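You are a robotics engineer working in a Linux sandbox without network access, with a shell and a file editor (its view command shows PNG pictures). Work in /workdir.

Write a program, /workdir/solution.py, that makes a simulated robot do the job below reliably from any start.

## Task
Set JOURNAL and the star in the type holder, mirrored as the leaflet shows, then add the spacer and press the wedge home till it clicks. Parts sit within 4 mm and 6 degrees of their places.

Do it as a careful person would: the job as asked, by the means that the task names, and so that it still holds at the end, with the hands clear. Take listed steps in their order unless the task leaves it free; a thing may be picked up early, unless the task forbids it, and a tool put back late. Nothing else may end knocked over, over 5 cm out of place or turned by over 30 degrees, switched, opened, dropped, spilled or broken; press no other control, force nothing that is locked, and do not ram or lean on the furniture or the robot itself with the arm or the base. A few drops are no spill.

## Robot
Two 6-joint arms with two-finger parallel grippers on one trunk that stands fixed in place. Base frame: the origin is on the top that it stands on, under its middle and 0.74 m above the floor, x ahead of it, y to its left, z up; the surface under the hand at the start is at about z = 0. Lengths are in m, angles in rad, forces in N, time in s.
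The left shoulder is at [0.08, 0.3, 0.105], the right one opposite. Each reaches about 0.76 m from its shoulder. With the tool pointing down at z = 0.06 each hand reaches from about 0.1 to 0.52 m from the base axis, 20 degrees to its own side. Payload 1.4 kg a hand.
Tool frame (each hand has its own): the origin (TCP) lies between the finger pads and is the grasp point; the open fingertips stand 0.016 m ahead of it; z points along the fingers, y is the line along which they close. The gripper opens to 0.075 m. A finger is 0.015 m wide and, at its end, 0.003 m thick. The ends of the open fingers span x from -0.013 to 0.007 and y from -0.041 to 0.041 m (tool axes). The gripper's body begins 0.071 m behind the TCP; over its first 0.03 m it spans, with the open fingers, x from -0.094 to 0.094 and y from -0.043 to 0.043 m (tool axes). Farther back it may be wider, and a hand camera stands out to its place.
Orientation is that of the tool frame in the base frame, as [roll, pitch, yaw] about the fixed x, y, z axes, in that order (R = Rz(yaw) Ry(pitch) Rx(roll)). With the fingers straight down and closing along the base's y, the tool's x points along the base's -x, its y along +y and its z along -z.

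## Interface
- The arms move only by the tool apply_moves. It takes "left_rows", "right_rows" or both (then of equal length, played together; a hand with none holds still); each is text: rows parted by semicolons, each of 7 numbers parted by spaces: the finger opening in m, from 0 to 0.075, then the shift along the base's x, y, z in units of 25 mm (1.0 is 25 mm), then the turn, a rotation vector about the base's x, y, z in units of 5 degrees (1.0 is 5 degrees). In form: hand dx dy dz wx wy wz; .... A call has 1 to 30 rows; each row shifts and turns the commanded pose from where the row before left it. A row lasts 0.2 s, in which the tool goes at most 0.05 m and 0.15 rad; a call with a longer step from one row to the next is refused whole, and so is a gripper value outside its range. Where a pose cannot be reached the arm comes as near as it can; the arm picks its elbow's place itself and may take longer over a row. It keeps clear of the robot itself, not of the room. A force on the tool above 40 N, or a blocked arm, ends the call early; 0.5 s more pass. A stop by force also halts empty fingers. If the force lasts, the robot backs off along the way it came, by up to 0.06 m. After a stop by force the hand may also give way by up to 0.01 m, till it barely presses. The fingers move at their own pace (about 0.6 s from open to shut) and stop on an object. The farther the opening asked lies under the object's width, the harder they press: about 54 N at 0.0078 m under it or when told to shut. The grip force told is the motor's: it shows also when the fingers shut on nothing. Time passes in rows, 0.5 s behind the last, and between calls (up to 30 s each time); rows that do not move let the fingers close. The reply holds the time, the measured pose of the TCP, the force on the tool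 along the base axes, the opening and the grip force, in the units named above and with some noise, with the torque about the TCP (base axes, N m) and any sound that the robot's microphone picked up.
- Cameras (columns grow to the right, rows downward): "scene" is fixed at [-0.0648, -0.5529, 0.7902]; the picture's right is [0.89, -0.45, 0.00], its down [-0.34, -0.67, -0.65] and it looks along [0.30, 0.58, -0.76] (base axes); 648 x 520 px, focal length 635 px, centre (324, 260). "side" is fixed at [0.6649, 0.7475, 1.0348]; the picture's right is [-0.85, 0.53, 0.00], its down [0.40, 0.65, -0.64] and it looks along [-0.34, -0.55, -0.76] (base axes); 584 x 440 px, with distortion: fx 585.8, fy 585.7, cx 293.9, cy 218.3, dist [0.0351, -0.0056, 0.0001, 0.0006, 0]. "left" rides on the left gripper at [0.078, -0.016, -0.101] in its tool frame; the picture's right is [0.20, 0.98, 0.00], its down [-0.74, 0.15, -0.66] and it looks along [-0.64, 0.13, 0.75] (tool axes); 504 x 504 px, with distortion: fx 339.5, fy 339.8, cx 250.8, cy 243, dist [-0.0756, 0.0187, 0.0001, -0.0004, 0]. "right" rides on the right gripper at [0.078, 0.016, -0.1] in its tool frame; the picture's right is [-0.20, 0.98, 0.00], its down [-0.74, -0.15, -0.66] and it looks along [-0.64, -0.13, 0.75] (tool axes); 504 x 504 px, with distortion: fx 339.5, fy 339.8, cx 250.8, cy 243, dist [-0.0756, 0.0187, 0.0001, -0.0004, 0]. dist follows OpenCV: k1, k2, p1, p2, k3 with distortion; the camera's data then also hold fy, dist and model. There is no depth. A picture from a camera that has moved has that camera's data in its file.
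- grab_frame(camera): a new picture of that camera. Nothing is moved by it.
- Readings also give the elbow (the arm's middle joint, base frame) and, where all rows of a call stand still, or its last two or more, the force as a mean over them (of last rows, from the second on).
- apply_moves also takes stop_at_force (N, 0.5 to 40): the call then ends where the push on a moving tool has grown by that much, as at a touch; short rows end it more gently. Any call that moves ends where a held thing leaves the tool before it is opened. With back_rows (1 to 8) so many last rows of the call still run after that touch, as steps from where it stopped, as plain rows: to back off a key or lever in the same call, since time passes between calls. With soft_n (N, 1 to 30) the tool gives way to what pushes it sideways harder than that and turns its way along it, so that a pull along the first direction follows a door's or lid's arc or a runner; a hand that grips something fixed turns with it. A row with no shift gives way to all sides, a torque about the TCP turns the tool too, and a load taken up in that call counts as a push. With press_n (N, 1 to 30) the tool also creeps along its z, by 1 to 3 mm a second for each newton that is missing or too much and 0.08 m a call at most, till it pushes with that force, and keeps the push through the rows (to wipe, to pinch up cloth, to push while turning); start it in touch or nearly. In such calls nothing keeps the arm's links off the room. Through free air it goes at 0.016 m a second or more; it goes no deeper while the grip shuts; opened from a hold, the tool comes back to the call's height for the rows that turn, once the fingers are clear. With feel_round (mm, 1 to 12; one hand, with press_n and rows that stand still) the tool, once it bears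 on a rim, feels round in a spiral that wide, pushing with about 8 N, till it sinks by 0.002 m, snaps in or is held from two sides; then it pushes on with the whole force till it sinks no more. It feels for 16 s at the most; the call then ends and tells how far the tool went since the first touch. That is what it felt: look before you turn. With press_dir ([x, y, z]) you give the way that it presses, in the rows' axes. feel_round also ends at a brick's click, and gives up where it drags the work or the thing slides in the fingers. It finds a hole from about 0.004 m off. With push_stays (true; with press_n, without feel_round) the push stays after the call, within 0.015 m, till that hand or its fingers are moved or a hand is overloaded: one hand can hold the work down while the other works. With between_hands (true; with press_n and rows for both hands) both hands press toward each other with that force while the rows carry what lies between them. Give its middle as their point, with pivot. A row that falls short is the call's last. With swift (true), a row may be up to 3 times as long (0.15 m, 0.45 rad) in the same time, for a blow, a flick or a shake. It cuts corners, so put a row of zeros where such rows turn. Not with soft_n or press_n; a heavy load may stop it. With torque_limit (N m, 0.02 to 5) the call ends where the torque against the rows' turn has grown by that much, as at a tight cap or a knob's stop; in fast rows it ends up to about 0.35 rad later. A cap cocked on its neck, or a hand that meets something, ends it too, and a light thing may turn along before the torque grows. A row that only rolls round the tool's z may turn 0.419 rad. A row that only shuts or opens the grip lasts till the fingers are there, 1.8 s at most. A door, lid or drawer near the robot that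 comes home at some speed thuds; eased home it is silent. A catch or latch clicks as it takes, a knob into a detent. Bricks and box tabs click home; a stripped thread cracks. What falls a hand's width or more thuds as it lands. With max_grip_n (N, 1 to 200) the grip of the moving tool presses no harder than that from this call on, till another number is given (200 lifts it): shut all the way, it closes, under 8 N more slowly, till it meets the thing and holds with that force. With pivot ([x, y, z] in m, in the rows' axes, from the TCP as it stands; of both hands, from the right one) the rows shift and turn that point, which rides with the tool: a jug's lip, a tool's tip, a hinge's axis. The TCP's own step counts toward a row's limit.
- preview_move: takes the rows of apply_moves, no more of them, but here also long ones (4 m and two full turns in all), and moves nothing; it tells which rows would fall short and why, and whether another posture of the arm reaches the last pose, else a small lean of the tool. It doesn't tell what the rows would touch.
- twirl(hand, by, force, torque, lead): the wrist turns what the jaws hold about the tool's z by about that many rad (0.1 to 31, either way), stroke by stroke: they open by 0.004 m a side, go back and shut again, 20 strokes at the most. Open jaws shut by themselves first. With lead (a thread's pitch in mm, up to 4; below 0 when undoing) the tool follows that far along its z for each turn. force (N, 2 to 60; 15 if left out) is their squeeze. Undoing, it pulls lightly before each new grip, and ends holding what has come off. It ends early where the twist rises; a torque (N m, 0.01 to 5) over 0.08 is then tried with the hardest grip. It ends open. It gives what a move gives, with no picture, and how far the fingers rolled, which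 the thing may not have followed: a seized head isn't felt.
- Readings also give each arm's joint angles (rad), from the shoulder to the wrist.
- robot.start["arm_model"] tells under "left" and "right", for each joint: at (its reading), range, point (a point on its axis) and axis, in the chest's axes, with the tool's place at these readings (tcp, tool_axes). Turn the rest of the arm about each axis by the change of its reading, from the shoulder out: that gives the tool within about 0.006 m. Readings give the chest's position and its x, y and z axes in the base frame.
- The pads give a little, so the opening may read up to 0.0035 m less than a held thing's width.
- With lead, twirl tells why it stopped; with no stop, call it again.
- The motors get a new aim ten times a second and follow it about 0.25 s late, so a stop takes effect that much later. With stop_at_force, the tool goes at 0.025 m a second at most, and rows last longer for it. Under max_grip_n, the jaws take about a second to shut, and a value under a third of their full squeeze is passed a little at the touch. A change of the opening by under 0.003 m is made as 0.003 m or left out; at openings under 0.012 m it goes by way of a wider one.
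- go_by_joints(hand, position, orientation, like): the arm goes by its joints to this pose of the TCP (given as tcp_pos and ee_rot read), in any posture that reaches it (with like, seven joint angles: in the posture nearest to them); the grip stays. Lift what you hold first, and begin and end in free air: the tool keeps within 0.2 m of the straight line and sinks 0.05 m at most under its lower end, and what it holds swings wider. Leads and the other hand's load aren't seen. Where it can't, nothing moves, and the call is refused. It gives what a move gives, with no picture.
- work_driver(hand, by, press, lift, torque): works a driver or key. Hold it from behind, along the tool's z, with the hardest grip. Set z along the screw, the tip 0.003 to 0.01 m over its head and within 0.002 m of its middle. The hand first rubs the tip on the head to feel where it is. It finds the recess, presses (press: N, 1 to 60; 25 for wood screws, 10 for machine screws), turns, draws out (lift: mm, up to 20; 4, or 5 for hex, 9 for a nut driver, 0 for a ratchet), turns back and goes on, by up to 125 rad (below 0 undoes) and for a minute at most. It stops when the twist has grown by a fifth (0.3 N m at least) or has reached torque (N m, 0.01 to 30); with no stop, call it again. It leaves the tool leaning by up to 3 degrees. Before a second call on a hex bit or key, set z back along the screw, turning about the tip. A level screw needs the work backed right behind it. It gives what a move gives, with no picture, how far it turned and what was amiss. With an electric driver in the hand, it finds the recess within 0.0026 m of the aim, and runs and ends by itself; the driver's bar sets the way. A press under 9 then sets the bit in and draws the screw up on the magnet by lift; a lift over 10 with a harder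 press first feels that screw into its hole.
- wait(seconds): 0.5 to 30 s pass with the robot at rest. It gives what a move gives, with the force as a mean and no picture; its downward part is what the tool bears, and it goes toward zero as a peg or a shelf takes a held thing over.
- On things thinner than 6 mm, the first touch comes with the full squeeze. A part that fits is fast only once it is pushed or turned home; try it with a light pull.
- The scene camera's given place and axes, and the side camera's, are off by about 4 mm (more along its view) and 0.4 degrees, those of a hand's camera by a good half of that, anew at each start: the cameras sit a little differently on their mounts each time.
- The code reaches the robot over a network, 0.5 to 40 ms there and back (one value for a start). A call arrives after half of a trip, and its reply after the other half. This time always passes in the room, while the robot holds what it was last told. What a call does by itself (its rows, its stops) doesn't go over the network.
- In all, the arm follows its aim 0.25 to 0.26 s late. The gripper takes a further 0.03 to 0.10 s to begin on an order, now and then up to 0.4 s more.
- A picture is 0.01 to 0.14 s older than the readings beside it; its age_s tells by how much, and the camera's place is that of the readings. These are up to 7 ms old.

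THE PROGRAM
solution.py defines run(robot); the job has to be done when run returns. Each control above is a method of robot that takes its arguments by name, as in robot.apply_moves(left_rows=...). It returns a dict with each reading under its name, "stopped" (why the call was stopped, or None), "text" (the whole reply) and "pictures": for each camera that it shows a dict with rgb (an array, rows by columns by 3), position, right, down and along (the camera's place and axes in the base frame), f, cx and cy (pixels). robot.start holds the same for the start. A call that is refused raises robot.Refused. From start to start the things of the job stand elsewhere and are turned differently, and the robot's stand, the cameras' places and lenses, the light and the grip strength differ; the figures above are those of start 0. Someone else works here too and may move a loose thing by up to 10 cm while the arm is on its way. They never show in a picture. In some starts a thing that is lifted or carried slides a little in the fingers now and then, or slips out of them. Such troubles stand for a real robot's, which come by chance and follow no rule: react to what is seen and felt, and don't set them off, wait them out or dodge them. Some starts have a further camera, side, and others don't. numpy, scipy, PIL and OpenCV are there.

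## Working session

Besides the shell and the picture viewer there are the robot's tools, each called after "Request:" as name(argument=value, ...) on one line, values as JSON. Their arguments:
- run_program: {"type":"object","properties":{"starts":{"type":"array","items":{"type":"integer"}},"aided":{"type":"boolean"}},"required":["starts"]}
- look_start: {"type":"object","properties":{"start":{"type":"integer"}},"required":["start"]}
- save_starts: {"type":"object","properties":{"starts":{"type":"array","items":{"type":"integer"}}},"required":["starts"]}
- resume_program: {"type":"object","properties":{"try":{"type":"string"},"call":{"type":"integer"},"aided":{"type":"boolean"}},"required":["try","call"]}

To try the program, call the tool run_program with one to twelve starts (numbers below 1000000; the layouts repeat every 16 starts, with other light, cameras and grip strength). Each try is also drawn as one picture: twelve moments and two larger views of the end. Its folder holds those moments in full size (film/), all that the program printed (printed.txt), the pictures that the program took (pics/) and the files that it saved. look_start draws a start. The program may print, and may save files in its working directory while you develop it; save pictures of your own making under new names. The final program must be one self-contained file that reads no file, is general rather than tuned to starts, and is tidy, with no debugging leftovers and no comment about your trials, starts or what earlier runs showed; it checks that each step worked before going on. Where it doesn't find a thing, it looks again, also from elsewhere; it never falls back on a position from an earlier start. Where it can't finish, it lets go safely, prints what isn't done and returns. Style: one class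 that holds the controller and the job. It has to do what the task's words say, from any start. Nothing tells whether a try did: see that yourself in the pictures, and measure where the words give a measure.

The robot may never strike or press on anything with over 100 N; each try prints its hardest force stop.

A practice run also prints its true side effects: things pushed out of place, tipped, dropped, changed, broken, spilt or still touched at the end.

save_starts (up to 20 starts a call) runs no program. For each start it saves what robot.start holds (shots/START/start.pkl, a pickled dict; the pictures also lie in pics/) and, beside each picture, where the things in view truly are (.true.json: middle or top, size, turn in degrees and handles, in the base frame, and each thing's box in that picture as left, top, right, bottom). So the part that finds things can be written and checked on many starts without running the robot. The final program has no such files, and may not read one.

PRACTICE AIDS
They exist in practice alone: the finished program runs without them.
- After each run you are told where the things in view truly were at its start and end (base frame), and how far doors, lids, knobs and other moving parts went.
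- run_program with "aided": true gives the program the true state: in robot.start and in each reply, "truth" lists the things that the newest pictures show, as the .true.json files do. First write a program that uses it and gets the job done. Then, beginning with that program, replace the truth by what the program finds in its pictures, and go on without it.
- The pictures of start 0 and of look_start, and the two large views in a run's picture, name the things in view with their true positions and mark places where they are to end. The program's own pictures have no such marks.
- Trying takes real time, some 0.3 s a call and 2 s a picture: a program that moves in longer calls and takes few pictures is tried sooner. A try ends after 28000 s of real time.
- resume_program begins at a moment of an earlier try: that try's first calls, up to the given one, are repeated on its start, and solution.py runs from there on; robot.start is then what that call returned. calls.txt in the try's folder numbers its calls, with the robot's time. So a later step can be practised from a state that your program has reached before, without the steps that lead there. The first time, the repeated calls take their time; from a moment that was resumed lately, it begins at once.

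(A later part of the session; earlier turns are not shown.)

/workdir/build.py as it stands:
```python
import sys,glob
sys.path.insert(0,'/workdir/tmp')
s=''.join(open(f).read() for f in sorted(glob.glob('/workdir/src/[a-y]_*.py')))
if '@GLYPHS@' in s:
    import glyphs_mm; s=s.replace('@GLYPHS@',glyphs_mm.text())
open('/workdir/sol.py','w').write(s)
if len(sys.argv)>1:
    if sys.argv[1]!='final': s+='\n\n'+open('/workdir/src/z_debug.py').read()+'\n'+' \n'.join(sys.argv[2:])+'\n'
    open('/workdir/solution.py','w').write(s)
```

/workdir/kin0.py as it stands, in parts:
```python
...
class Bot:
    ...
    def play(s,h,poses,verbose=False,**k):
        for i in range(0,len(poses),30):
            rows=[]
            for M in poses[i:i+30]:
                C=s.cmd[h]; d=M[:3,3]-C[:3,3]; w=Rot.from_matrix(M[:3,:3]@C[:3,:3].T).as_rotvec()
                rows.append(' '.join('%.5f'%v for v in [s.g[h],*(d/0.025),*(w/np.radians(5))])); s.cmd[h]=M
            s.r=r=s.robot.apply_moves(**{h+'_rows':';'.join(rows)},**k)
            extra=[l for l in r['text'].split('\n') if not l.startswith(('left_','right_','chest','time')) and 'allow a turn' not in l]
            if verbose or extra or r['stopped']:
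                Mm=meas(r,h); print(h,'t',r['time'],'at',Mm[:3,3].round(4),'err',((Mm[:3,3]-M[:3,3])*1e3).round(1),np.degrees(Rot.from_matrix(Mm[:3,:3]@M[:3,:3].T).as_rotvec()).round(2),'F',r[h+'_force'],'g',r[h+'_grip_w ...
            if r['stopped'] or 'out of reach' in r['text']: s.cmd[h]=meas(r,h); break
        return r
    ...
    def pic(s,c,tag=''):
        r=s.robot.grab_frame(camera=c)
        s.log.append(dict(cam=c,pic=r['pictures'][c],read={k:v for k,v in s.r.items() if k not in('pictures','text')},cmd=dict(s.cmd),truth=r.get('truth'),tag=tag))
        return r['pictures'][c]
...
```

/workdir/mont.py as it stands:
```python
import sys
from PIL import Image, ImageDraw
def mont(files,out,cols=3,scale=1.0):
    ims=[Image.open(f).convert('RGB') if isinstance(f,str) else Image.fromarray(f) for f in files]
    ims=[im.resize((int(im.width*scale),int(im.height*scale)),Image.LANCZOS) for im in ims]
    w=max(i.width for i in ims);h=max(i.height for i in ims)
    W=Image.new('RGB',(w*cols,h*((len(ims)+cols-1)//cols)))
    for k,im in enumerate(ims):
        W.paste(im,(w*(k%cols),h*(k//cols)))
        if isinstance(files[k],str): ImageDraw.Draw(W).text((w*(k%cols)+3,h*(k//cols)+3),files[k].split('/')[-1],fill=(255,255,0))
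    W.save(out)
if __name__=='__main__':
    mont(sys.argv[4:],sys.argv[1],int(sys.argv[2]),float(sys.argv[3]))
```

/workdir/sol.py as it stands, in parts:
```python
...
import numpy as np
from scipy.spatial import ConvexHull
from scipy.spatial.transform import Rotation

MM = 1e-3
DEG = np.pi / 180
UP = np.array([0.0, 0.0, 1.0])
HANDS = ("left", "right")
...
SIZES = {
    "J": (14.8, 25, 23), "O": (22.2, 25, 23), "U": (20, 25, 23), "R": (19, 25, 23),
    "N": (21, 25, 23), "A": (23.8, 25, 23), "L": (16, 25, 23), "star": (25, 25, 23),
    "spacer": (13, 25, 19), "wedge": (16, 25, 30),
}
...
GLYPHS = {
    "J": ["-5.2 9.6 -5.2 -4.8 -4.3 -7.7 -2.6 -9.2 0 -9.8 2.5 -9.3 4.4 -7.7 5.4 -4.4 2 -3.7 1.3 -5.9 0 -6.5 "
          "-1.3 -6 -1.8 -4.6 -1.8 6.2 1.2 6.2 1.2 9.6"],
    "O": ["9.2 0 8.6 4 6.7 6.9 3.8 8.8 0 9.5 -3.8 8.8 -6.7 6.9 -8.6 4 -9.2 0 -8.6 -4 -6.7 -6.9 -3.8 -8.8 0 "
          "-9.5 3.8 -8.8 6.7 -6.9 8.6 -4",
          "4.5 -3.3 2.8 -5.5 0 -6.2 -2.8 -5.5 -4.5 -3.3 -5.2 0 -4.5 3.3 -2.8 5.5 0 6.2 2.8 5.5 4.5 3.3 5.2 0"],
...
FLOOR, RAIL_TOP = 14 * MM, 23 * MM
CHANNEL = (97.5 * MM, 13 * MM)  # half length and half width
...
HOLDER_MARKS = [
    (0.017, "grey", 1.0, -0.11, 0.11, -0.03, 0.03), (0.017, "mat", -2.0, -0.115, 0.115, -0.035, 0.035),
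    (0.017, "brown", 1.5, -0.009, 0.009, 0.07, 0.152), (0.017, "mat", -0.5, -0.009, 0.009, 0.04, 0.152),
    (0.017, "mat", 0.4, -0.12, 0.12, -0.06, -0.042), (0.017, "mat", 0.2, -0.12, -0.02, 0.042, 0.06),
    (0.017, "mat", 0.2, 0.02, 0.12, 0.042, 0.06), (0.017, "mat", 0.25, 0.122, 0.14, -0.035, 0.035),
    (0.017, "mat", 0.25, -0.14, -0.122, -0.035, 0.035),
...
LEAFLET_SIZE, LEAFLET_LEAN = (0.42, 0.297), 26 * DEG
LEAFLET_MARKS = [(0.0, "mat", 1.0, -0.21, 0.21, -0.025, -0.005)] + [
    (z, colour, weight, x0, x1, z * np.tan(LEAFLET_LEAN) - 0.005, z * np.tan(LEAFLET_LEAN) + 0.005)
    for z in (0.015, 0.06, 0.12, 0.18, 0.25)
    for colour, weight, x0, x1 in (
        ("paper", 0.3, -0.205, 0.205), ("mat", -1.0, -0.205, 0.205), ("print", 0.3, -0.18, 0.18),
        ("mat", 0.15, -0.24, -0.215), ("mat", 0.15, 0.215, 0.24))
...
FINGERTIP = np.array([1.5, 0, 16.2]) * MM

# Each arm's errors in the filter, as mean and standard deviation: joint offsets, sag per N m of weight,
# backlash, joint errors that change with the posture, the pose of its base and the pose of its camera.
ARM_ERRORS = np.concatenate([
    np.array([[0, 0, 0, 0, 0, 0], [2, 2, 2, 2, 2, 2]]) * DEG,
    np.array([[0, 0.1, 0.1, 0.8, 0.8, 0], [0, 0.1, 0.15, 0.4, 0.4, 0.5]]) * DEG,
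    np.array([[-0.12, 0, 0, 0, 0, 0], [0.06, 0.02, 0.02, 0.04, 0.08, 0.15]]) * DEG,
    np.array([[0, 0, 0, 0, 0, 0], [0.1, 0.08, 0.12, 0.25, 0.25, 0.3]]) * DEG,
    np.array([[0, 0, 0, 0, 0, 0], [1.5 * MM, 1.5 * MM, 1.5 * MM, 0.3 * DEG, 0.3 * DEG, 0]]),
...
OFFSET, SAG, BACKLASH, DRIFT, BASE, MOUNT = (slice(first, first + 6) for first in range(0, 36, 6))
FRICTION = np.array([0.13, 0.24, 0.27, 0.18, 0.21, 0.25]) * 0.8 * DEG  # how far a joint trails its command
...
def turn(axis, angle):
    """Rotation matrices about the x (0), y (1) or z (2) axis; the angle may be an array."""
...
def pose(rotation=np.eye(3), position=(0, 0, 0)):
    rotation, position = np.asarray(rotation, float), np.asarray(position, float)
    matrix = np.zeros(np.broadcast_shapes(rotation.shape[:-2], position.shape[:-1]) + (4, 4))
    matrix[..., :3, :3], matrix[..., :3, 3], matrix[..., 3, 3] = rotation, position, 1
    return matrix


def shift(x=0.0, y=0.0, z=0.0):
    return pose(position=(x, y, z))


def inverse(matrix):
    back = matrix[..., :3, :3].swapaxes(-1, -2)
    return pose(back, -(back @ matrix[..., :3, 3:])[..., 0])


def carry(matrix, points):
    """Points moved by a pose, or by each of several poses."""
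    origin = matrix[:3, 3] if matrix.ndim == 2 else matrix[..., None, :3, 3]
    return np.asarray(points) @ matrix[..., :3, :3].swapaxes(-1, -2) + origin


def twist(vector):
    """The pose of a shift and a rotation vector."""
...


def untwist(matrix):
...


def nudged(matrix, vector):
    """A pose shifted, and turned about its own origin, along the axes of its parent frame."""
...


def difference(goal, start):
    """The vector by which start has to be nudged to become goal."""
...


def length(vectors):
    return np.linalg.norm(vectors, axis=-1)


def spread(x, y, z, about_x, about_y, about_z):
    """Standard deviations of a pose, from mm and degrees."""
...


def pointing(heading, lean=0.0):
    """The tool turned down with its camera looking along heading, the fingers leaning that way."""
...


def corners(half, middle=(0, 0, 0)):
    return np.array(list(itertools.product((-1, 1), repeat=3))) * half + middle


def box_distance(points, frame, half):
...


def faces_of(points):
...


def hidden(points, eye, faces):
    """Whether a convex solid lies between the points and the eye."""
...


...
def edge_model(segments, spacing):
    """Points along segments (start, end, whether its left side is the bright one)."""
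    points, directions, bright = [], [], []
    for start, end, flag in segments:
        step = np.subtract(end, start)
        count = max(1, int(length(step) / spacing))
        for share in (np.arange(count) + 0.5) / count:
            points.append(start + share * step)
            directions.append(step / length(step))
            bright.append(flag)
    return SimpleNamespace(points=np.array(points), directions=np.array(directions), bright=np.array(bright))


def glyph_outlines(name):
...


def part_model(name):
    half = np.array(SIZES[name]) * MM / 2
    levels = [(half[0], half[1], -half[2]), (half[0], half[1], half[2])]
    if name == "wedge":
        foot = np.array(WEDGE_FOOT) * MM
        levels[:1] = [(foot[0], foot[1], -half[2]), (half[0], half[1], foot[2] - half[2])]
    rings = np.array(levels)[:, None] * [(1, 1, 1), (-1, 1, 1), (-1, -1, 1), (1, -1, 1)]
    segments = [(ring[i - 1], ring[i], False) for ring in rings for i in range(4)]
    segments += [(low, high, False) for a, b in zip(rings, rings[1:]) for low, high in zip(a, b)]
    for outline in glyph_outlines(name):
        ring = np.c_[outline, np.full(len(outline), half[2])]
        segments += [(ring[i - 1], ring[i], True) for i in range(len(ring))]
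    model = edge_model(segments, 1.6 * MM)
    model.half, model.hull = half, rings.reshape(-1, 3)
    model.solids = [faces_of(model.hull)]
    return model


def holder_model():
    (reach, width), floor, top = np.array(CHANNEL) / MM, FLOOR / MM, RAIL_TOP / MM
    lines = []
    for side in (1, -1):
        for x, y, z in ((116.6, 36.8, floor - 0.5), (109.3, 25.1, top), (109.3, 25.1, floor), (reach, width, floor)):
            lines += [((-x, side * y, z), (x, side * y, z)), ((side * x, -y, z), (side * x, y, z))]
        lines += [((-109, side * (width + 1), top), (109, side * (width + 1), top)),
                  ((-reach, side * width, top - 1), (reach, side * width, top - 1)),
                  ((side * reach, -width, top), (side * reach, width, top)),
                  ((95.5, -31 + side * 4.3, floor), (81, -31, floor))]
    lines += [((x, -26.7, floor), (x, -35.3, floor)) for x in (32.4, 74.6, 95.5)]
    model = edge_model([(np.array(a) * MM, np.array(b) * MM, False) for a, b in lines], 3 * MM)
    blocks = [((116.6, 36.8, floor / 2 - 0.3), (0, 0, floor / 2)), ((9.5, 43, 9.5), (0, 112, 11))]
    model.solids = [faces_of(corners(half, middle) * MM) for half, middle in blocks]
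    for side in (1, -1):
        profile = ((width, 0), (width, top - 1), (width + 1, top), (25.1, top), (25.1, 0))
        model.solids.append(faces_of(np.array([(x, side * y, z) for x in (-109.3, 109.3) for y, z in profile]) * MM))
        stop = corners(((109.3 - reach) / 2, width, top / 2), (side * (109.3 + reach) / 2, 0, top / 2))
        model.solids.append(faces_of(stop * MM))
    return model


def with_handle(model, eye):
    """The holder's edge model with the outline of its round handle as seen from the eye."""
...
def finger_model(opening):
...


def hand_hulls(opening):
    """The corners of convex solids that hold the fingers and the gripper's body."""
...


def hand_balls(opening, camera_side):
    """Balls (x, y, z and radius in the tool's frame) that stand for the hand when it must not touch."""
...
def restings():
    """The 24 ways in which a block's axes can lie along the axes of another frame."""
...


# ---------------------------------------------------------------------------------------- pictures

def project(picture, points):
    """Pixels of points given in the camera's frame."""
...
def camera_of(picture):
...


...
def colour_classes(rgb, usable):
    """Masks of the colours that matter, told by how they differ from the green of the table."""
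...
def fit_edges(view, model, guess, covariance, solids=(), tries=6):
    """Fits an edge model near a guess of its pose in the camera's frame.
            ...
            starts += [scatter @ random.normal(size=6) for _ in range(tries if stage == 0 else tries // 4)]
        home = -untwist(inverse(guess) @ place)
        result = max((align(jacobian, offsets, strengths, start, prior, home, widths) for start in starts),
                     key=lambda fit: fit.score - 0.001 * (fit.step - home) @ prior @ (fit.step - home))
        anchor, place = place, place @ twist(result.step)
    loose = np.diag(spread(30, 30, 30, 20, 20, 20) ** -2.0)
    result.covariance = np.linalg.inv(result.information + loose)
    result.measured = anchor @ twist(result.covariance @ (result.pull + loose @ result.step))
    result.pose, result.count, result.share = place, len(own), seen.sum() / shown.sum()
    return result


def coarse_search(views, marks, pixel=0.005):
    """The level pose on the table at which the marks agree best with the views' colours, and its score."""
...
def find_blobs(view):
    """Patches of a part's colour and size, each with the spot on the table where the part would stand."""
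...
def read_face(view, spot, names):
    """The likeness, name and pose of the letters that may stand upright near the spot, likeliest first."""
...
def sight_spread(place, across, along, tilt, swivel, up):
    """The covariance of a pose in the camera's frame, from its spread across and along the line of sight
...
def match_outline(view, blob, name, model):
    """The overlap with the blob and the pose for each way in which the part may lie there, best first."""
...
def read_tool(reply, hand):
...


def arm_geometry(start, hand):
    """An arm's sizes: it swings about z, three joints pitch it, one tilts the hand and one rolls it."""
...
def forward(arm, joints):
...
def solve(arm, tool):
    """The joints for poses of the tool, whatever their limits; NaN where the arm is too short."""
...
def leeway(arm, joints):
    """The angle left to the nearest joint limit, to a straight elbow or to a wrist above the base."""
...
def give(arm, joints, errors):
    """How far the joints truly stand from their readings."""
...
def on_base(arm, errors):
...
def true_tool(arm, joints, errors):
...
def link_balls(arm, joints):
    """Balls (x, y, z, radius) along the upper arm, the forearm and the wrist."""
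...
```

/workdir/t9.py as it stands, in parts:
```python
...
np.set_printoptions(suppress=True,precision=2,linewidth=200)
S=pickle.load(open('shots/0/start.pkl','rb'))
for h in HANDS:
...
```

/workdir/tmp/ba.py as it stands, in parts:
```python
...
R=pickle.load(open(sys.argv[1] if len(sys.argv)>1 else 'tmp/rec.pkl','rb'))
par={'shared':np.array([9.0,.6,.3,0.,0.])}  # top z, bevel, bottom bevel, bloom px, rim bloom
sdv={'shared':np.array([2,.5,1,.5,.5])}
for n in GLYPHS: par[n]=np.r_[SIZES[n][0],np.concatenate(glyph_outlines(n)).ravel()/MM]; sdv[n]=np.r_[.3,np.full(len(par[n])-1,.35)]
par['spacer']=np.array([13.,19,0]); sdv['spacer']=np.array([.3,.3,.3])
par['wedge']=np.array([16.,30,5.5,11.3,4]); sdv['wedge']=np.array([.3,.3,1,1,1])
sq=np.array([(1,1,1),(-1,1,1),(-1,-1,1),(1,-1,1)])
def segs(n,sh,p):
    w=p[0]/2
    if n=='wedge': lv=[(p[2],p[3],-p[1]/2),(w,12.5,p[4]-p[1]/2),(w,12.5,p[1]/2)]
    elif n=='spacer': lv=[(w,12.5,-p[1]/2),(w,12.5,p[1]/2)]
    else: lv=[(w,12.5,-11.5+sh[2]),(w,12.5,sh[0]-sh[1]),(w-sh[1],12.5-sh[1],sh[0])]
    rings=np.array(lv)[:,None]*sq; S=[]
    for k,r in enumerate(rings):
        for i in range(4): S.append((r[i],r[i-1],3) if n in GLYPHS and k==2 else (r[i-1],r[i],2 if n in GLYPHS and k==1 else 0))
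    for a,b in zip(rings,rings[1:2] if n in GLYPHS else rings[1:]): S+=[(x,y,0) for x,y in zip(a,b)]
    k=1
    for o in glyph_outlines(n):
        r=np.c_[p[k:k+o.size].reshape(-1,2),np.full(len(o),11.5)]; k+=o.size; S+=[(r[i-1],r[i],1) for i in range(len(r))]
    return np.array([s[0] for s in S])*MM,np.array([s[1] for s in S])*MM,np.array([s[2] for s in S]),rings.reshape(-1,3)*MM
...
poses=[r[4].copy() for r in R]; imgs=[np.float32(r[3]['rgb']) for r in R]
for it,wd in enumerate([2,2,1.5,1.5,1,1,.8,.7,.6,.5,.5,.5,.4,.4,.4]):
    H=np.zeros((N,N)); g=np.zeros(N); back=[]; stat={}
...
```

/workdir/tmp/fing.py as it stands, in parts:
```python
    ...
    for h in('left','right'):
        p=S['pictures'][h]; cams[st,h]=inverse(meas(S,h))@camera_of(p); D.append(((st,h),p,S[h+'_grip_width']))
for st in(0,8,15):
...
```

View /workdir/tmp/a.png

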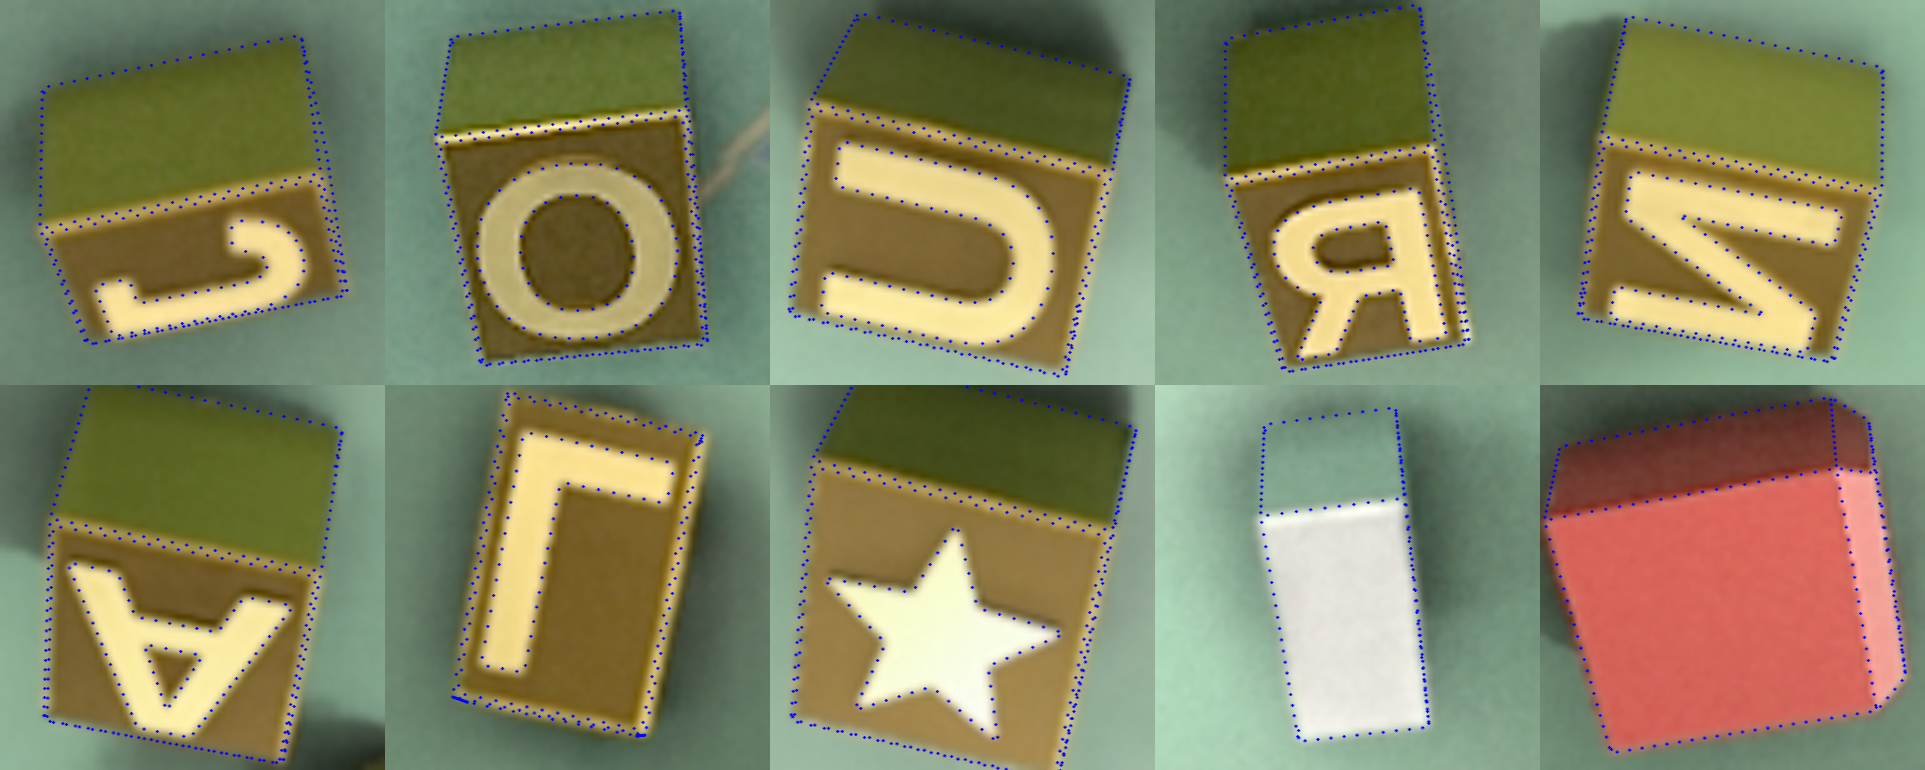

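```bash
cd /workdir && python3 - <<'E'
s=open('tmp/ba.py').read()
s=s.replace("np.array([9.0,.6,.3,0.,0.])","np.array([10.1,.7,1.2,0.,0.])").replace("np.array([2,.5,1,.5,.5])","np.array([2,.5,1,.001,.001])")
s=s.replace("par['wedge']=np.array([16.,30,5.5,11.3,4]); sdv['wedge']=np.array([.3,.3,1,1,1])","par['wedge']=np.array([16.,29.7,5.7,10.5,3.2,4,.55]); sdv['wedge']=np.array([.05,.05,1,1,1,.5,.3])")
s=s.replace("sdv['spacer']=np.array([.3,.3,.3])","sdv['spacer']=np.array([.1,.1,.3])")
s=s.replace("    k=1\n","    if n=='wedge':\n        for j in range(-2,3):\n            for e in(1,-1): S.append((np.array([-6.5*e,j*p[5]+e*p[6],p[1]/2]),np.array([6.5*e,j*p[5]+e*p[6],p[1]/2]),1))\n    k=1\n")
s=s.replace("[2,2,1.5,1.5,1,1,.8,.7,.6,.5,.5,.5,.4,.4,.4]","[2,1.5,1.5,1,1,.8,.8,.8,.7,.7,.7,.7]")
open('tmp/ba.py','w').write(s)
E
python3 tmp/ba.py | tail -1; cat > tmp/glyphs_mm.py <<'E'
import numpy as np,pickle,textwrap
CNT={'J':[16],'O':[16,12],'U':[18],'R':[13,7],'N':[10],'A':[8,3],'L':[6],'star':[10]}
def text():
    par=pickle.load(open('/workdir/tmp/par_use.pkl','rb')); out=[]
    for n,cs in CNT.items():
        V=par[n][1:].reshape(-1,2); parts=[]
        for l in np.split(V,np.cumsum(cs)[:-1]):
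            s=' '.join('%g'%(round(v,1)+0.0) for v in l.ravel()); w=textwrap.wrap(s,102,break_on_hyphens=False)
            parts.append(('\n'+' '*(len(n)+9)).join('"%s%s"'%(x,' ' if k<len(w)-1 else '') for k,x in enumerate(w)))
        out.append('    "%s": ['%n+(',\n'+' '*(len(n)+9)).join(parts)+'],')
    return '\n'.join(out)
E
cp tmp/par.pkl tmp/par_use.pkl; python3 build.py; sed -n 20,50p sol.py
```

```text
11 [10.29  0.79  1.45 -0.    0.  ] [14.95 22.28 19.9  18.62 21.01 23.46 16.39 24.69] [12.97 18.97  0.  ] [16.   29.65  5.59 10.55  3.2   3.95  0.73] {(True, 0): 0.73, (True, 1): 0.96, (True, 2): 0.5, (True, 3): 0.82, (False, 0): 0.81, (False, 1): 0.52}
# A part's frame lies in its middle and, once the part is set, parallel to the holder's frame.
SIZES = {
    "J": (14.8, 25, 23), "O": (22.2, 25, 23), "U": (20, 25, 23), "R": (19, 25, 23),
    "N": (21, 25, 23), "A": (23.8, 25, 23), "L": (16, 25, 23), "star": (25, 25, 23),
    "spacer": (13, 25, 19), "wedge": (16, 25, 30),
}
# Outlines (x y x y ... in mm) of the mirrored faces; a second outline is a hole.
GLYPHS = {
    "J": ["-5.4 9.4 -5.5 -4.8 -4.3 -7.7 -2.5 -9 0 -9.5 2.4 -9.1 4.4 -7.6 5.5 -4.1 2.1 -3.5 1.3 -5.7 0 -6.2 -1.2 "
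          "-5.8 -1.9 -4.6 -2 6.1 1.1 6.1 1.1 9.4"],
    "O": ["9.2 0 8.6 4 6.7 6.9 3.8 8.8 0 9.4 -3.8 8.8 -6.7 6.9 -8.6 4 -9.2 0 -8.6 -4 -6.7 -7 -3.8 -8.8 0 -9.4 3.8 "
          "-8.8 6.7 -6.9 8.5 -4",
          "4.5 -3.3 2.8 -5.4 0 -6.1 -2.8 -5.5 -4.6 -3.3 -5.2 0 -4.6 3.3 -2.8 5.5 0 6.2 2.8 5.5 4.6 3.4 5.2 0"],
    "U": ["-7.9 9.4 -7.9 -2.6 -7.3 -5.6 -5.6 -7.7 -3.3 -9 0 -9.5 3.3 -9.1 5.7 -7.8 7.3 -5.6 7.9 -2.6 7.9 9.4 4 "
          "9.4 3.9 -2.9 2.9 -5.4 0 -6.3 -2.8 -5.3 -3.9 -2.9 -3.9 9.4"],
    "R": ["7.2 9.4 -1.2 9.4 -4.3 8.7 -6.2 6.6 -6.8 3.8 -6 0.6 -3.4 -1.7 -7.4 -9.4 -3.5 -9.3 0 -2.4 3.7 -2.3 3.8 "
          "-9.4 7.2 -9.4",
          "3.7 0.9 -1.2 1 -2.8 1.7 -3.3 3.6 -2.8 5.4 -1.2 6.1 3.7 6.2"],
    "N": ["-8.4 9.4 -8.4 -9.4 -3.5 -9.4 4.8 4.7 4.5 -9.4 8.4 -9.4 8.5 9.4 3.5 9.3 -4.7 -4.7 -4.5 9.4"],
    "A": ["-2.5 9.4 -9.8 -9.4 -5.5 -9.3 -3.6 -4.7 3.6 -4.7 5.4 -9.4 9.8 -9.4 2.5 9.4",
          "0 6.2 2.6 -1.5 -2.6 -1.5"],
    "L": ["6.2 9.4 2.6 9.4 2.4 -6 -6.2 -6.1 -6.2 -9.3 6.1 -9.4"],
    "star": ["0 10.8 -2.8 3.8 -10.3 3.3 -4.4 -1.5 -6.5 -8.8 -0.1 -4.6 6.5 -8.8 4.4 -1.4 10.2 3.4 2.8 3.8"],
}
WEDGE_FOOT = (5.5, 11.3, 4.0)  # half sizes of the foot and height of its chamfer, mm

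# Holder frame: on the table under the channel's middle, x to the first letter, y to the handle.
FLOOR, RAIL_TOP = 14 * MM, 23 * MM
CHANNEL = (97.5 * MM, 13 * MM)  # half length and half width

# Marks for the coarse search: height, colour class, weight and a rectangle x0 x1 y0 y1, all in m.
```

```bash
cd /workdir && python3 - <<'E'
s=open('src/a_head.py').read()
def rep(a,b):
    global s
    assert s.count(a)==1,a
    s=s.replace(a,b)
a=s.index('SIZES = {'); b=s.index('# Outlines')
s=s[:a]+'''SIZES = {
    "J": (14.9, 25, 23), "O": (22.3, 25, 23), "U": (19.9, 25, 23), "R": (18.6, 25, 23),
    "N": (21, 25, 23), "A": (23.5, 25, 23), "L": (16.4, 25, 23), "star": (24.7, 25, 23),
    "spacer": (13, 25, 19), "wedge": (16, 25, 29.7),
}
COLOURS = {name: {"spacer": "grey", "wedge": "red"}.get(name, "brass") for name in SIZES}
REVERSIBLE = ("O", "N", "spacer", "wedge")  # the same after half a turn
'''+s[b:]
rep('''WEDGE_FOOT = (5.5, 11.3, 4.0)  # half sizes of the foot and height of its chamfer, mm
''','')
a=s.index('def part_model'); b=s.index('def holder_model')
s=s[:a]+'''def part_model(name):
    x, y, z = np.array(SIZES[name]) / 2
    levels, marks = [(x, y, -z), (x, y, z)], []
    if name == "wedge":
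        levels[:1] = [(5.6, 10.55, -z), (x, y, 3.2 - z)]
        marks = [((-6.5 * side, rib + 0.7 * side, z), (6.5 * side, rib + 0.7 * side, z))
                 for rib in np.arange(-2, 3) * 3.95 for side in (1, -1)]
    if name in GLYPHS:
        levels = [(x, y, 1.4 - z), (x, y, z - 2), (x - 0.8, y - 0.8, z - 1.2)]
    rings = np.array(levels)[:, None] * [(1, 1, 1), (-1, 1, 1), (-1, -1, 1), (1, -1, 1)]
    plain = [(ring[i - 1], ring[i]) for ring in (rings[:1] if name in GLYPHS else rings) for i in range(4)]
    plain += [pair for low, high in zip(rings, rings[1:]) for pair in zip(low, high) if length(pair[1] - pair[0]) > 2]
    if name in GLYPHS:
        loops = [rings[1], rings[2, ::-1]] + [np.c_[line / MM, np.full(len(line), z)] for line in glyph_outlines(name)]
        marks = [(loop[i - 1], loop[i]) for loop in loops for i in range(len(loop))]
    model = edge_model([(np.array(a) * MM, np.array(b) * MM, bright)
                        for bright, lines in enumerate((plain, marks)) for a, b in lines], 1.5 * MM)
    model.half, model.hull = np.array([x, y, z]) * MM, rings.reshape(-1, 3) * MM
    model.solids = [faces_of(model.hull)]
    return model


def place_of(name):
    """The part's pose in the holder: the leaflet spreads the line evenly over the channel."""
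    widths = np.array([size[0] for size in SIZES.values()]) * MM
    gap, index = (2 * CHANNEL[0] - widths.sum()) / (len(widths) + 1), list(SIZES).index(name)
    along = CHANNEL[0] - widths[:index].sum() - widths[index] / 2 - (index + 1) * gap
    return shift(along, 0, FLOOR + SIZES[name][2] * MM / 2)


def twins_of(name):
    """The turns that leave the part looking the same."""
    turns = [np.eye(3), turn(2, np.pi), turn(0, np.pi), turn(1, np.pi)]
    return pose(turns[:4 if name == "spacer" else 2 if name in REVERSIBLE else 1])


def grasps_of(model):
    """Poses of the tool in the part's frame, the part's width for each and a cost that grows as the hold thins."""
    rotations = (restings()[:, None] @ turn(1, np.arange(0, 90, 7.5) * DEG)).reshape(-1, 1, 3, 3)
    tips = np.array(list(itertools.product((-4, 0, 4, 8), [0], (-5, -2.5, -1, 1)))) * MM
    tools = (pose(rotations) @ pose(position=tips - FINGERTIP)).reshape(-1, 4, 4)
    pad = np.array([(x, 0, z) for z in np.arange(15, -8, -2) for x in np.arange(6, z - 20, -2)]) * MM
    touching = np.all(np.abs(carry(tools, pad)) < model.half - 0.5 * MM, -1)
    count = touching.sum(1)
    lever = length(np.einsum("gp,gpi->gi", touching, carry(tools, pad))) / count.clip(1)
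    firm = count >= 12
    return SimpleNamespace(tools=tools[firm], widths=2 * np.abs(tools[firm, :3, 1]) @ model.half,
                           costs=30 / count[firm] + (lever[firm] / (10 * MM)) ** 2)


'''+s[b:]
rep('''bright=np.array(bright))''','''bright=np.array(bright, bool))''')
rep('''def corners(''','''def squared(matrix, axis):
    """The pose turned by the least that lays one of its own axes along this axis of its parent frame."""
    own = np.abs(matrix[axis, :3]).argmax()
    correction = Rotation.align_vectors(np.eye(3)[axis] * np.sign(matrix[axis, own]), matrix[:3, own])[0]
    return pose(correction.as_matrix() @ matrix[:3, :3], matrix[:3, 3])


def corners(''')
rep('''from scipy.spatial import ConvexHull
''','''from scipy.spatial import ConvexHull
from scipy.spatial.distance import cdist
''')
rep('''# Marks for the coarse''','''HOLDER_BLOCKS = [((0, 0, 7), (117, 37, 7)), ((0, 0, 11.5), (109.3, 25.1, 11.5)), ((0, 96, 11), (11, 60, 11))]

# Marks for the coarse''')
rep('''# Each arm's errors''','''WIDE_OPEN = 0.075
HOVER = 50 * MM  # how high the hand stays above the pose at which it takes or leaves a part
# Balls (x, y, z, radius) for the robot's pole and its foot.
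POLE = [(0, 0, z, 0.025) for z in np.arange(0.06, 0.9, 0.025)] + [(0, 0, 0.02, 0.058), (0, 0, 0.06, 0.042)]

# Each arm's errors''')
open('src/a_head.py','w').write(s)
E
cat >> src/c_arm.py <<'E'


def joint_path(arm, *stops):
    """A dense path through joint poses that keeps the tool's height from sagging or bulging between them."""
    legs = []
    for start, end in zip(stops, stops[1:]):
        plain = np.linspace(start, end, int(np.abs(end - start).max() / 0.04) + 2)
        tools = forward(arm, plain)
        tools[:, 2, 3] = np.linspace(tools[0, 2, 3], tools[-1, 2, 3], len(tools))
        level = solve(arm, tools)
        legs.append(level if leeway(arm, level).min() > min(0, leeway(arm, plain).min() - 0.01) else plain)
    return np.concatenate(legs)


def timed(arm, path, stride):
    """One joint pose for each row along the path, easing in and out, and one more row to come to rest."""
    tools = forward(arm, path)
    steps = difference(tools[1:], tools[:-1])
    effort = np.max([length(steps[:, :3]) / stride, length(steps[:, 3:]) / min(0.12, 5 * stride),
                     np.abs(np.diff(path, axis=0)).max(1) / 0.16], 0)
    done = np.r_[0, np.cumsum(effort + 1e-9)]
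    pace = np.r_[0.5, np.ones(int(done[-1])), 0.5, 0]
    return np.stack([np.interp(np.cumsum(pace) / pace.sum() * done[-1], done, joint) for joint in path.T], 1)
E
cat > src/d_class.py <<'E'


# --------------------------------------------------------------------------------------------- job

class Typesetter:
    """Controls both arms and does the job. A step that goes wrong raises RuntimeError and is tried anew."""

    def __init__(self, robot):
        self.robot, self.reply = robot, robot.start
        self.random = np.random.default_rng(0)
        self.models = {name: part_model(name) for name in SIZES} | {"holder": holder_model()}
        self.arms = {hand: arm_geometry(robot.start, hand) for hand in HANDS}
        self.things, self.leaflet, self.hints, self.viewpoints = {}, None, [], []
        sizes = [ARM_ERRORS.shape[1]] * len(HANDS) + [6] * len(self.models)
        ends = np.cumsum(sizes)
        self.slots = {name: np.arange(end - size, end) for name, size, end in zip([*HANDS, *self.models], sizes, ends)}
        self.state, self.covariance = np.zeros(ends[-1]), np.zeros((ends[-1], ends[-1]))
        for hand, arm in self.arms.items():
            tool, slot = read_tool(robot.start, hand), self.slots[hand]
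            self.state[slot], self.covariance[slot, slot] = ARM_ERRORS[0], ARM_ERRORS[1] ** 2
            arm.mount = inverse(tool) @ camera_of(robot.start["pictures"][hand])
            arm.joints, arm.slack, arm.opening, arm.parked = solve(arm, tool), np.zeros(6), WIDE_OPEN, None
            self.restart(hand)

    # ---- what is known

    def locate(self, name, state=None):
        """The pose of the table, of a hand's tool or of a thing, for the filter's state or several others."""
        state = self.state if state is None else state
        if name == "table":
            return np.eye(4)
        if name in HANDS:
            return true_tool(self.arms[name], self.arms[name].joints, state[..., self.slots[name]])
        thing = self.things[name]
        return self.locate(thing.parent, state) @ nudged(thing.anchor, state[..., self.slots[name]])

    def relative(self, name, parent):
        return inverse(self.locate(parent)) @ self.locate(name)

    def camera(self, hand, state):
        return self.locate(hand, state) @ self.arms[hand].mount @ twist(state[..., self.slots[hand][MOUNT]])

    def on(self, *parents):
        return [name for name in SIZES if name in self.things and self.things[name].parent in parents]

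    def put(self, name, parent, anchor, deviations):
        """Starts anew on a thing that rests at this pose in its parent's frame."""
        slot = self.slots[name]
        self.things[name] = SimpleNamespace(parent=parent, anchor=anchor)
        self.state[slot] = self.covariance[slot] = self.covariance[:, slot] = 0
        self.loosen(name, deviations)

    def loosen(self, name, deviations):
        self.covariance[self.slots[name], self.slots[name]] += deviations ** 2

    def put_on_table(self, name, place, doubt):
        place = squared(place, 2)
        place[2, 3] = np.abs(place[2, :3]) @ self.models[name].half
        self.put(name, "table", place, spread(doubt, doubt, 0.1, 0.2, 0.2, doubt))

    def expect(self, hand, name):
        """The pose of a thing in the hand's camera, and how it changes with the filter's state."""
        states = self.state + 1e-6 * np.eye(len(self.state) + 1, len(self.state), -1)
        poses = inverse(self.camera(hand, states)) @ self.locate(name, states)
        return poses[0], untwist(inverse(poses[0]) @ poses[1:]).T / 1e-6

    def fuse(self, view, name, fit):
        """Takes in a fitted pose; one that lies far from what was expected counts for less."""
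        floor = (0.15 * MM, 0.012, 0.8 * DEG) if name in SIZES else (0.15 * MM, 0.003, 0.15 * DEG)
        noise, before = fit.covariance + sight_spread(fit.pose, *floor, 0, UP), self.state
        for _ in range(2):
            expected, jacobian = self.expect(view.hand, name)
            surprise = untwist(inverse(expected) @ fit.measured) + jacobian @ (self.state - before)
            own = jacobian @ self.covariance @ jacobian.T
            oddness = surprise @ np.linalg.solve(own + noise, surprise)
            total = own + noise * max(1, oddness / 15)
            gain = np.linalg.solve(total, jacobian @ self.covariance).T
            self.state = before + gain @ surprise
        self.covariance -= gain @ total @ gain.T
        self.covariance = (self.covariance + self.covariance.T) / 2
        return oddness

    def note_tool(self, hand, tool):
        """Takes in a new reading of the tool's pose; what was learnt of the posture fades with the way gone."""
        arm, drift = self.arms[hand], self.slots[hand][DRIFT]
        joints = solve(arm, tool)
        if np.isnan(joints).any():
            joints = np.delete(self.reply[f"{hand}_joint angles"], 2)
        kept = np.exp(-length(joints - arm.joints) / 0.6)
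        arm.slack, arm.joints = np.clip(arm.slack + (joints - arm.joints) / (0.12 * DEG), -1, 1), joints
        self.state[drift] *= kept
        self.covariance[drift] *= kept
        self.covariance[:, drift] *= kept
        self.covariance[drift, drift] += (1 - kept ** 2) * ARM_ERRORS[1, DRIFT] ** 2

    # ---- room to move

    def reach(self, hand, tools, margin=0.04):
        """The joints that bring the true tool to these poses; NaN where they come too near a limit."""
        arm, errors = self.arms[hand], self.state[self.slots[hand]]
        true = solve(arm, inverse(on_base(arm, errors)) @ tools)
        joints = true - give(arm, true - errors[OFFSET], errors)
        return np.where((leeway(arm, joints) > margin)[..., None], joints, np.nan)

    def balls(self, hand, joints, opening, load=()):
        """Balls for the arm's links and then for the hand and its load, at each of these joint poses."""
        arm, errors = self.arms[hand], self.state[self.slots[hand]]
        own = np.r_[hand_balls(opening, np.sign(arm.mount[1, 3])), np.c_[np.reshape(load, (-1, 3)), np.zeros(len(load))]]
        middles = carry(true_tool(arm, joints, errors), own[:, :3])
        radii = np.broadcast_to(own[:, 3:], middles.shape[:-1] + (1,))
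        return link_balls(arm, joints + give(arm, joints, errors)), np.concatenate([middles, radii], -1)

    def robot_balls(self, hand, resting=True):
        """Balls for the pole, both bases and each arm but the one named, parked or as it stands."""
        balls = [POLE] + [[(*arm.base[:2], z, 0.047) for z in (0.03, 0.07, 0.11)] for arm in self.arms.values()]
        for other, arm in self.arms.items():
            if other != hand:
                joints = arm.parked if resting and arm.parked is not None else arm.joints
                balls += self.balls(other, joints, WIDE_OPEN)
        return np.concatenate(balls)

    def leaflet_boxes(self):
        if self.leaflet is None:
            return []
        half = np.array([LEAFLET_SIZE[0], 0.01, LEAFLET_SIZE[1]]) / 2
        return [(self.leaflet @ pose(turn(0, -LEAFLET_LEAN)) @ shift(0, half[1], half[2]), half),
                (self.leaflet @ shift(0, 0.14, 0.08), np.array([half[0], 0.06, 0.08]))]

    def holder_boxes(self):
        if "holder" not in self.things:
            return []
        return [(self.locate("holder") @ shift(*middle), half) for middle, half in np.array(HOLDER_BLOCKS) * MM]

    def low_boxes(self, without=None):
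        """The poses and half sizes of what stands on the table."""
        plates = [(shift(*arm.base), np.array([0.036, 0.1, 0.02])) for arm in self.arms.values()]
        parts = [(self.locate(name), self.models[name].half) for name in self.on("table", "holder") if name != without]
        return plates + parts + self.holder_boxes()

    def clearance(self, hand, joints, opening, without=None, load=(), floor=0.0):
        """The room left at each of these joint poses, after margins for the leaflet and the robot itself."""
        links, own = self.balls(hand, joints, opening, load)
        gaps = (own[..., 2] - own[..., 3]).min(1) - floor
        for frame, half in self.low_boxes(without):
            near = box_distance(own[:, ::9, :3], frame, half).min(1) < 0.12
            gaps[near] = np.minimum(gaps[near], (box_distance(own[near, :, :3], frame, half) - own[0, :, 3]).min(1))
        moving, fixed = np.concatenate([links[:, 4:], own], 1), self.robot_balls(hand)
        for frame, half in self.leaflet_boxes():
            gaps = np.minimum(gaps, (box_distance(moving[..., :3], frame, half) - moving[..., 3]).min(1) - 20 * MM)
        fixed = fixed[(fixed[:, 3] > 0) & (fixed[:, 2] < 0.55)]
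        apart = (cdist(moving[..., :3].reshape(-1, 3), fixed[:, :3]) - fixed[:, 3]).min(1).reshape(len(joints), -1)
        folded = length(own[:, -30:, None, :3] - links[:, None, :5, :3]) - own[:, -30:, None, 3] - links[:, None, :5, 3]
        return np.min([gaps, (apart - moving[..., 3]).min(1) - 5 * MM, folded.min((1, 2)) - 5 * MM], 0)

    # ---- motion

    def restart(self, hand):
        arm = self.arms[hand]
        arm.aim, arm.command, arm.lead, arm.bias = arm.joints, forward(arm, arm.joints), np.zeros(6), np.zeros(6)

    def send(self, hand, path, opening=None, **options):
        """Plays one row for each joint pose and leads each joint by its friction."""
        arm = self.arms[hand]
        arm.opening = arm.opening if opening is None else opening
        for first in range(0, len(path), 30):
            rows, aim, lead, command = [], arm.aim, arm.lead, arm.command
            for joints in path[first:first + 30]:
                aim, lead, before = joints, np.clip(lead + 2 * (joints - aim), -FRICTION, FRICTION), command
                command = forward(arm, aim + lead + arm.bias)
                step = difference(command, before) / spread(25, 25, 25, 5, 5, 5)
                rows.append(" ".join(f"{value:.5f}" for value in (arm.opening, *step)))
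            self.reply = self.robot.apply_moves(**{f"{hand}_rows": ";".join(rows)}, **options)
            arm.aim, arm.lead, arm.command = aim, lead, command
            self.note_tool(hand, read_tool(self.reply, hand))
            stopped = self.reply["stopped"] or "out of reach" in self.reply["text"] and "a pose was out of reach"
            if stopped:
                self.restart(hand)
            self.check_hold(hand)
            if stopped:
                raise RuntimeError(f"the {hand} arm stopped: {stopped}")

    def check_hold(self, hand):
        for name in self.on(hand):
            width = 2 * np.abs(self.things[name].anchor[1, :3]) @ self.models[name].half
            if self.reply[f"{hand}_grip_width"] < width - 5.5 * MM:
                self.lose(name)
                raise RuntimeError(f"{name} slipped out")

    def lose(self, name):
        self.hints.insert(0, self.locate(name)[:3, 3] * [1, 1, 0])
        del self.things[name]

    def rest(self, hand):
        """Accepts where the arm has come to rest in free air, so that the next move starts from there."""
        arm = self.arms[hand]
        offset = arm.aim + arm.lead + arm.bias - arm.joints
        arm.lead = np.clip(offset - arm.bias, -FRICTION, FRICTION)
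        arm.aim, arm.bias = arm.joints, offset - arm.lead

    def glide(self, hand, tool, stride=0.012, opening=None):
        """A short, straight move of the true tool."""
        arm, joints = self.arms[hand], self.reach(hand, tool, 0.0)
        if np.isnan(joints).any():
            raise RuntimeError(f"the {hand} arm can't reach the pose")
        self.send(hand, timed(arm, joint_path(arm, arm.aim, joints), stride), opening)

    def settle(self, hand, tool, tolerance, tries=3):
        """Glides to a pose in free air and trims it till the fingertips are within the tolerance."""
        for _ in range(tries):
            self.glide(hand, tool)
            self.rest(hand)
            if self.miss(hand, tool) < tolerance:
                break

    def miss(self, hand, tool):
        error = difference(tool @ shift(*FINGERTIP), self.locate(hand) @ shift(*FINGERTIP))
        return length(error * [1, 1, 0.5, 0.025, 0.025, 0.025])

    def travel(self, hand, goal, opening=None):
        """Parks the other arm and goes to the joint pose by the shortest free way that it finds."""
        for other, arm in self.arms.items():
            if other != hand and arm.parked is not None and np.abs(arm.aim - arm.parked).max() > 0.1:
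                self.follow(other, arm.parked, WIDE_OPEN)
        self.follow(hand, goal, opening)

    def follow(self, hand, goal, opening):
        arm = self.arms[hand]
        start = arm.aim
        load = [point for name in self.on(hand) for point in carry(self.relative(name, hand), corners(self.models[name].half))]
        width = self.reply[f"{hand}_grip_width"] if load else max(arm.opening, opening or 0)

        def room(path):
            return self.clearance(hand, path, width, load=load, floor=30 * MM)

        needed = min(12 * MM, room(np.array([start, goal])).min() - 2 * MM)
        tucked = np.r_[0, 1, 1, 1, 1, 0]
        detours = [[]]
        for _ in range(150):
            shares = np.sort(self.random.uniform(-0.1, 1.1, self.random.integers(1, 3)).clip(0, 1))
            stops = start + shares[:, None] * (goal - start)
            stops += self.random.uniform(0, 1) * (tucked * (self.folded(hand, 0) - stops) + self.random.normal(0, 0.2, 6))
            detours.append(list(stops))
        for stops in sorted(detours, key=lambda stops: length(np.diff([start, *stops, goal], axis=0)).sum()):
            if stops and leeway(arm, np.array(stops)).min() < 0.04:
                continue
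            path = joint_path(arm, start, *stops, goal)
            if leeway(arm, path).min() > min(0.02, leeway(arm, start) - 0.01) and room(path).min() >= needed:
                self.send(hand, timed(arm, path, 0.028 if load else 0.04), opening)
                return self.rest(hand)
        raise RuntimeError(f"the {hand} arm finds no free way")

    def folded(self, hand, swing):
        """Joints that draw the hand in above the table, swung outward by this angle."""
        arm = self.arms[hand]
        heading = swing * np.sign(arm.base[1])
        return solve(arm, pose(pointing(heading, 15 * DEG), arm.base + turn(2, heading) @ [0.2, 0, 0.16]))

    def rise(self, hand, height=HOVER, opening=None):
        self.glide(hand, shift(z=height) @ true_tool(self.arms[hand], self.arms[hand].aim, self.state[self.slots[hand]]),
                   opening=opening)
        self.rest(hand)

    def set_fingers(self, hand, opening):
        self.send(hand, [self.arms[hand].aim] * 2, opening)

    # ---- seeing

    def snap(self, camera):
        """A new picture with its camera's true pose, its colours and masks that leave the robot out."""
        picture = self.robot.grab_frame(camera=camera)["pictures"][camera]
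        view = SimpleNamespace(picture=picture, image=np.float32(picture["rgb"]), camera=camera_of(picture),
                               hand=camera, solids=[])
        covered = np.zeros(view.image.shape[:2], np.uint8)
        gripper = covered.copy()
        if camera in HANDS:
            self.note_tool(camera, view.camera @ inverse(self.arms[camera].mount))
            view.camera = self.camera(camera, self.state)
            tool = inverse(view.camera) @ self.locate(camera)
            for hull in hand_hulls(self.reply[f"{camera}_grip_width"]):
                view.solids.append((tool, faces_of(hull)))
                cv2.fillConvexPoly(gripper, cv2.convexHull(np.int32(project(picture, carry(tool, hull)))), 1)
        balls = self.robot_balls(camera, resting=False)
        for middle, radius in zip(carry(inverse(view.camera), balls[:, :3]), balls[:, 3]):
            if middle[2] > 0.06 and length(middle[:2]) < 1.4 * middle[2]:
                size = (radius + (0 if camera in HANDS else 0.008)) * picture["f"] / middle[2]
                cv2.circle(covered, np.int32(project(picture, middle)), int(size), 1, cv2.FILLED)
        covered[:4] = covered[-4:] = covered[:, :4] = covered[:, -4:] = 1
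        free = (covered | cv2.dilate(gripper, np.ones((9, 9), np.uint8))) == 0
        view.open, view.free, view.colours = np.float32(covered == 0), np.float32(free), colour_classes(picture["rgb"], free)
        return view

    def fit(self, view, name, guess, covariance):
        """Fits a thing's edges near the guess, with all else that is known as what may hide them."""
        model, solids = self.models[name], list(view.solids)
        for other in self.things:
            frame = inverse(self.camera(view.hand, self.state)) @ self.locate(other)
            if other != name and length(frame[:3, 3] - guess[:3, 3]) < 0.2:
                solids += [(frame, faces) for faces in self.models[other].solids]
        solids += [(None, faces) for faces in model.solids]
        if name == "holder":
            model = with_handle(model, inverse(guess)[:3, 3])
        return fit_edges(view, model, guess, covariance, solids)

    def track(self, view, name):
        """Refines a known thing from the picture; False if it isn't there, None if it is out of sight."""
        guess, jacobian = self.expect(view.hand, name)
        doubt = 2 * jacobian @ self.covariance @ jacobian.T + np.diag(spread(0.3, 0.3, 0.3, 0.3, 0.3, 0.3) ** 2)
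        fit = self.fit(view, name, guess, doubt)
        if fit is None or fit.share < 0.35:
            return None
        if fit.score < 0.5:
            return False
        self.fuse(view, name, fit)
        return True

    def calibrate_camera(self, hand):
        """Finds from the fingers' outlines how the camera sits on the hand."""
        for opening in (0.046, WIDE_OPEN):
            self.set_fingers(hand, opening)
            view = self.snap(hand)
            guess, jacobian = self.expect(hand, hand)
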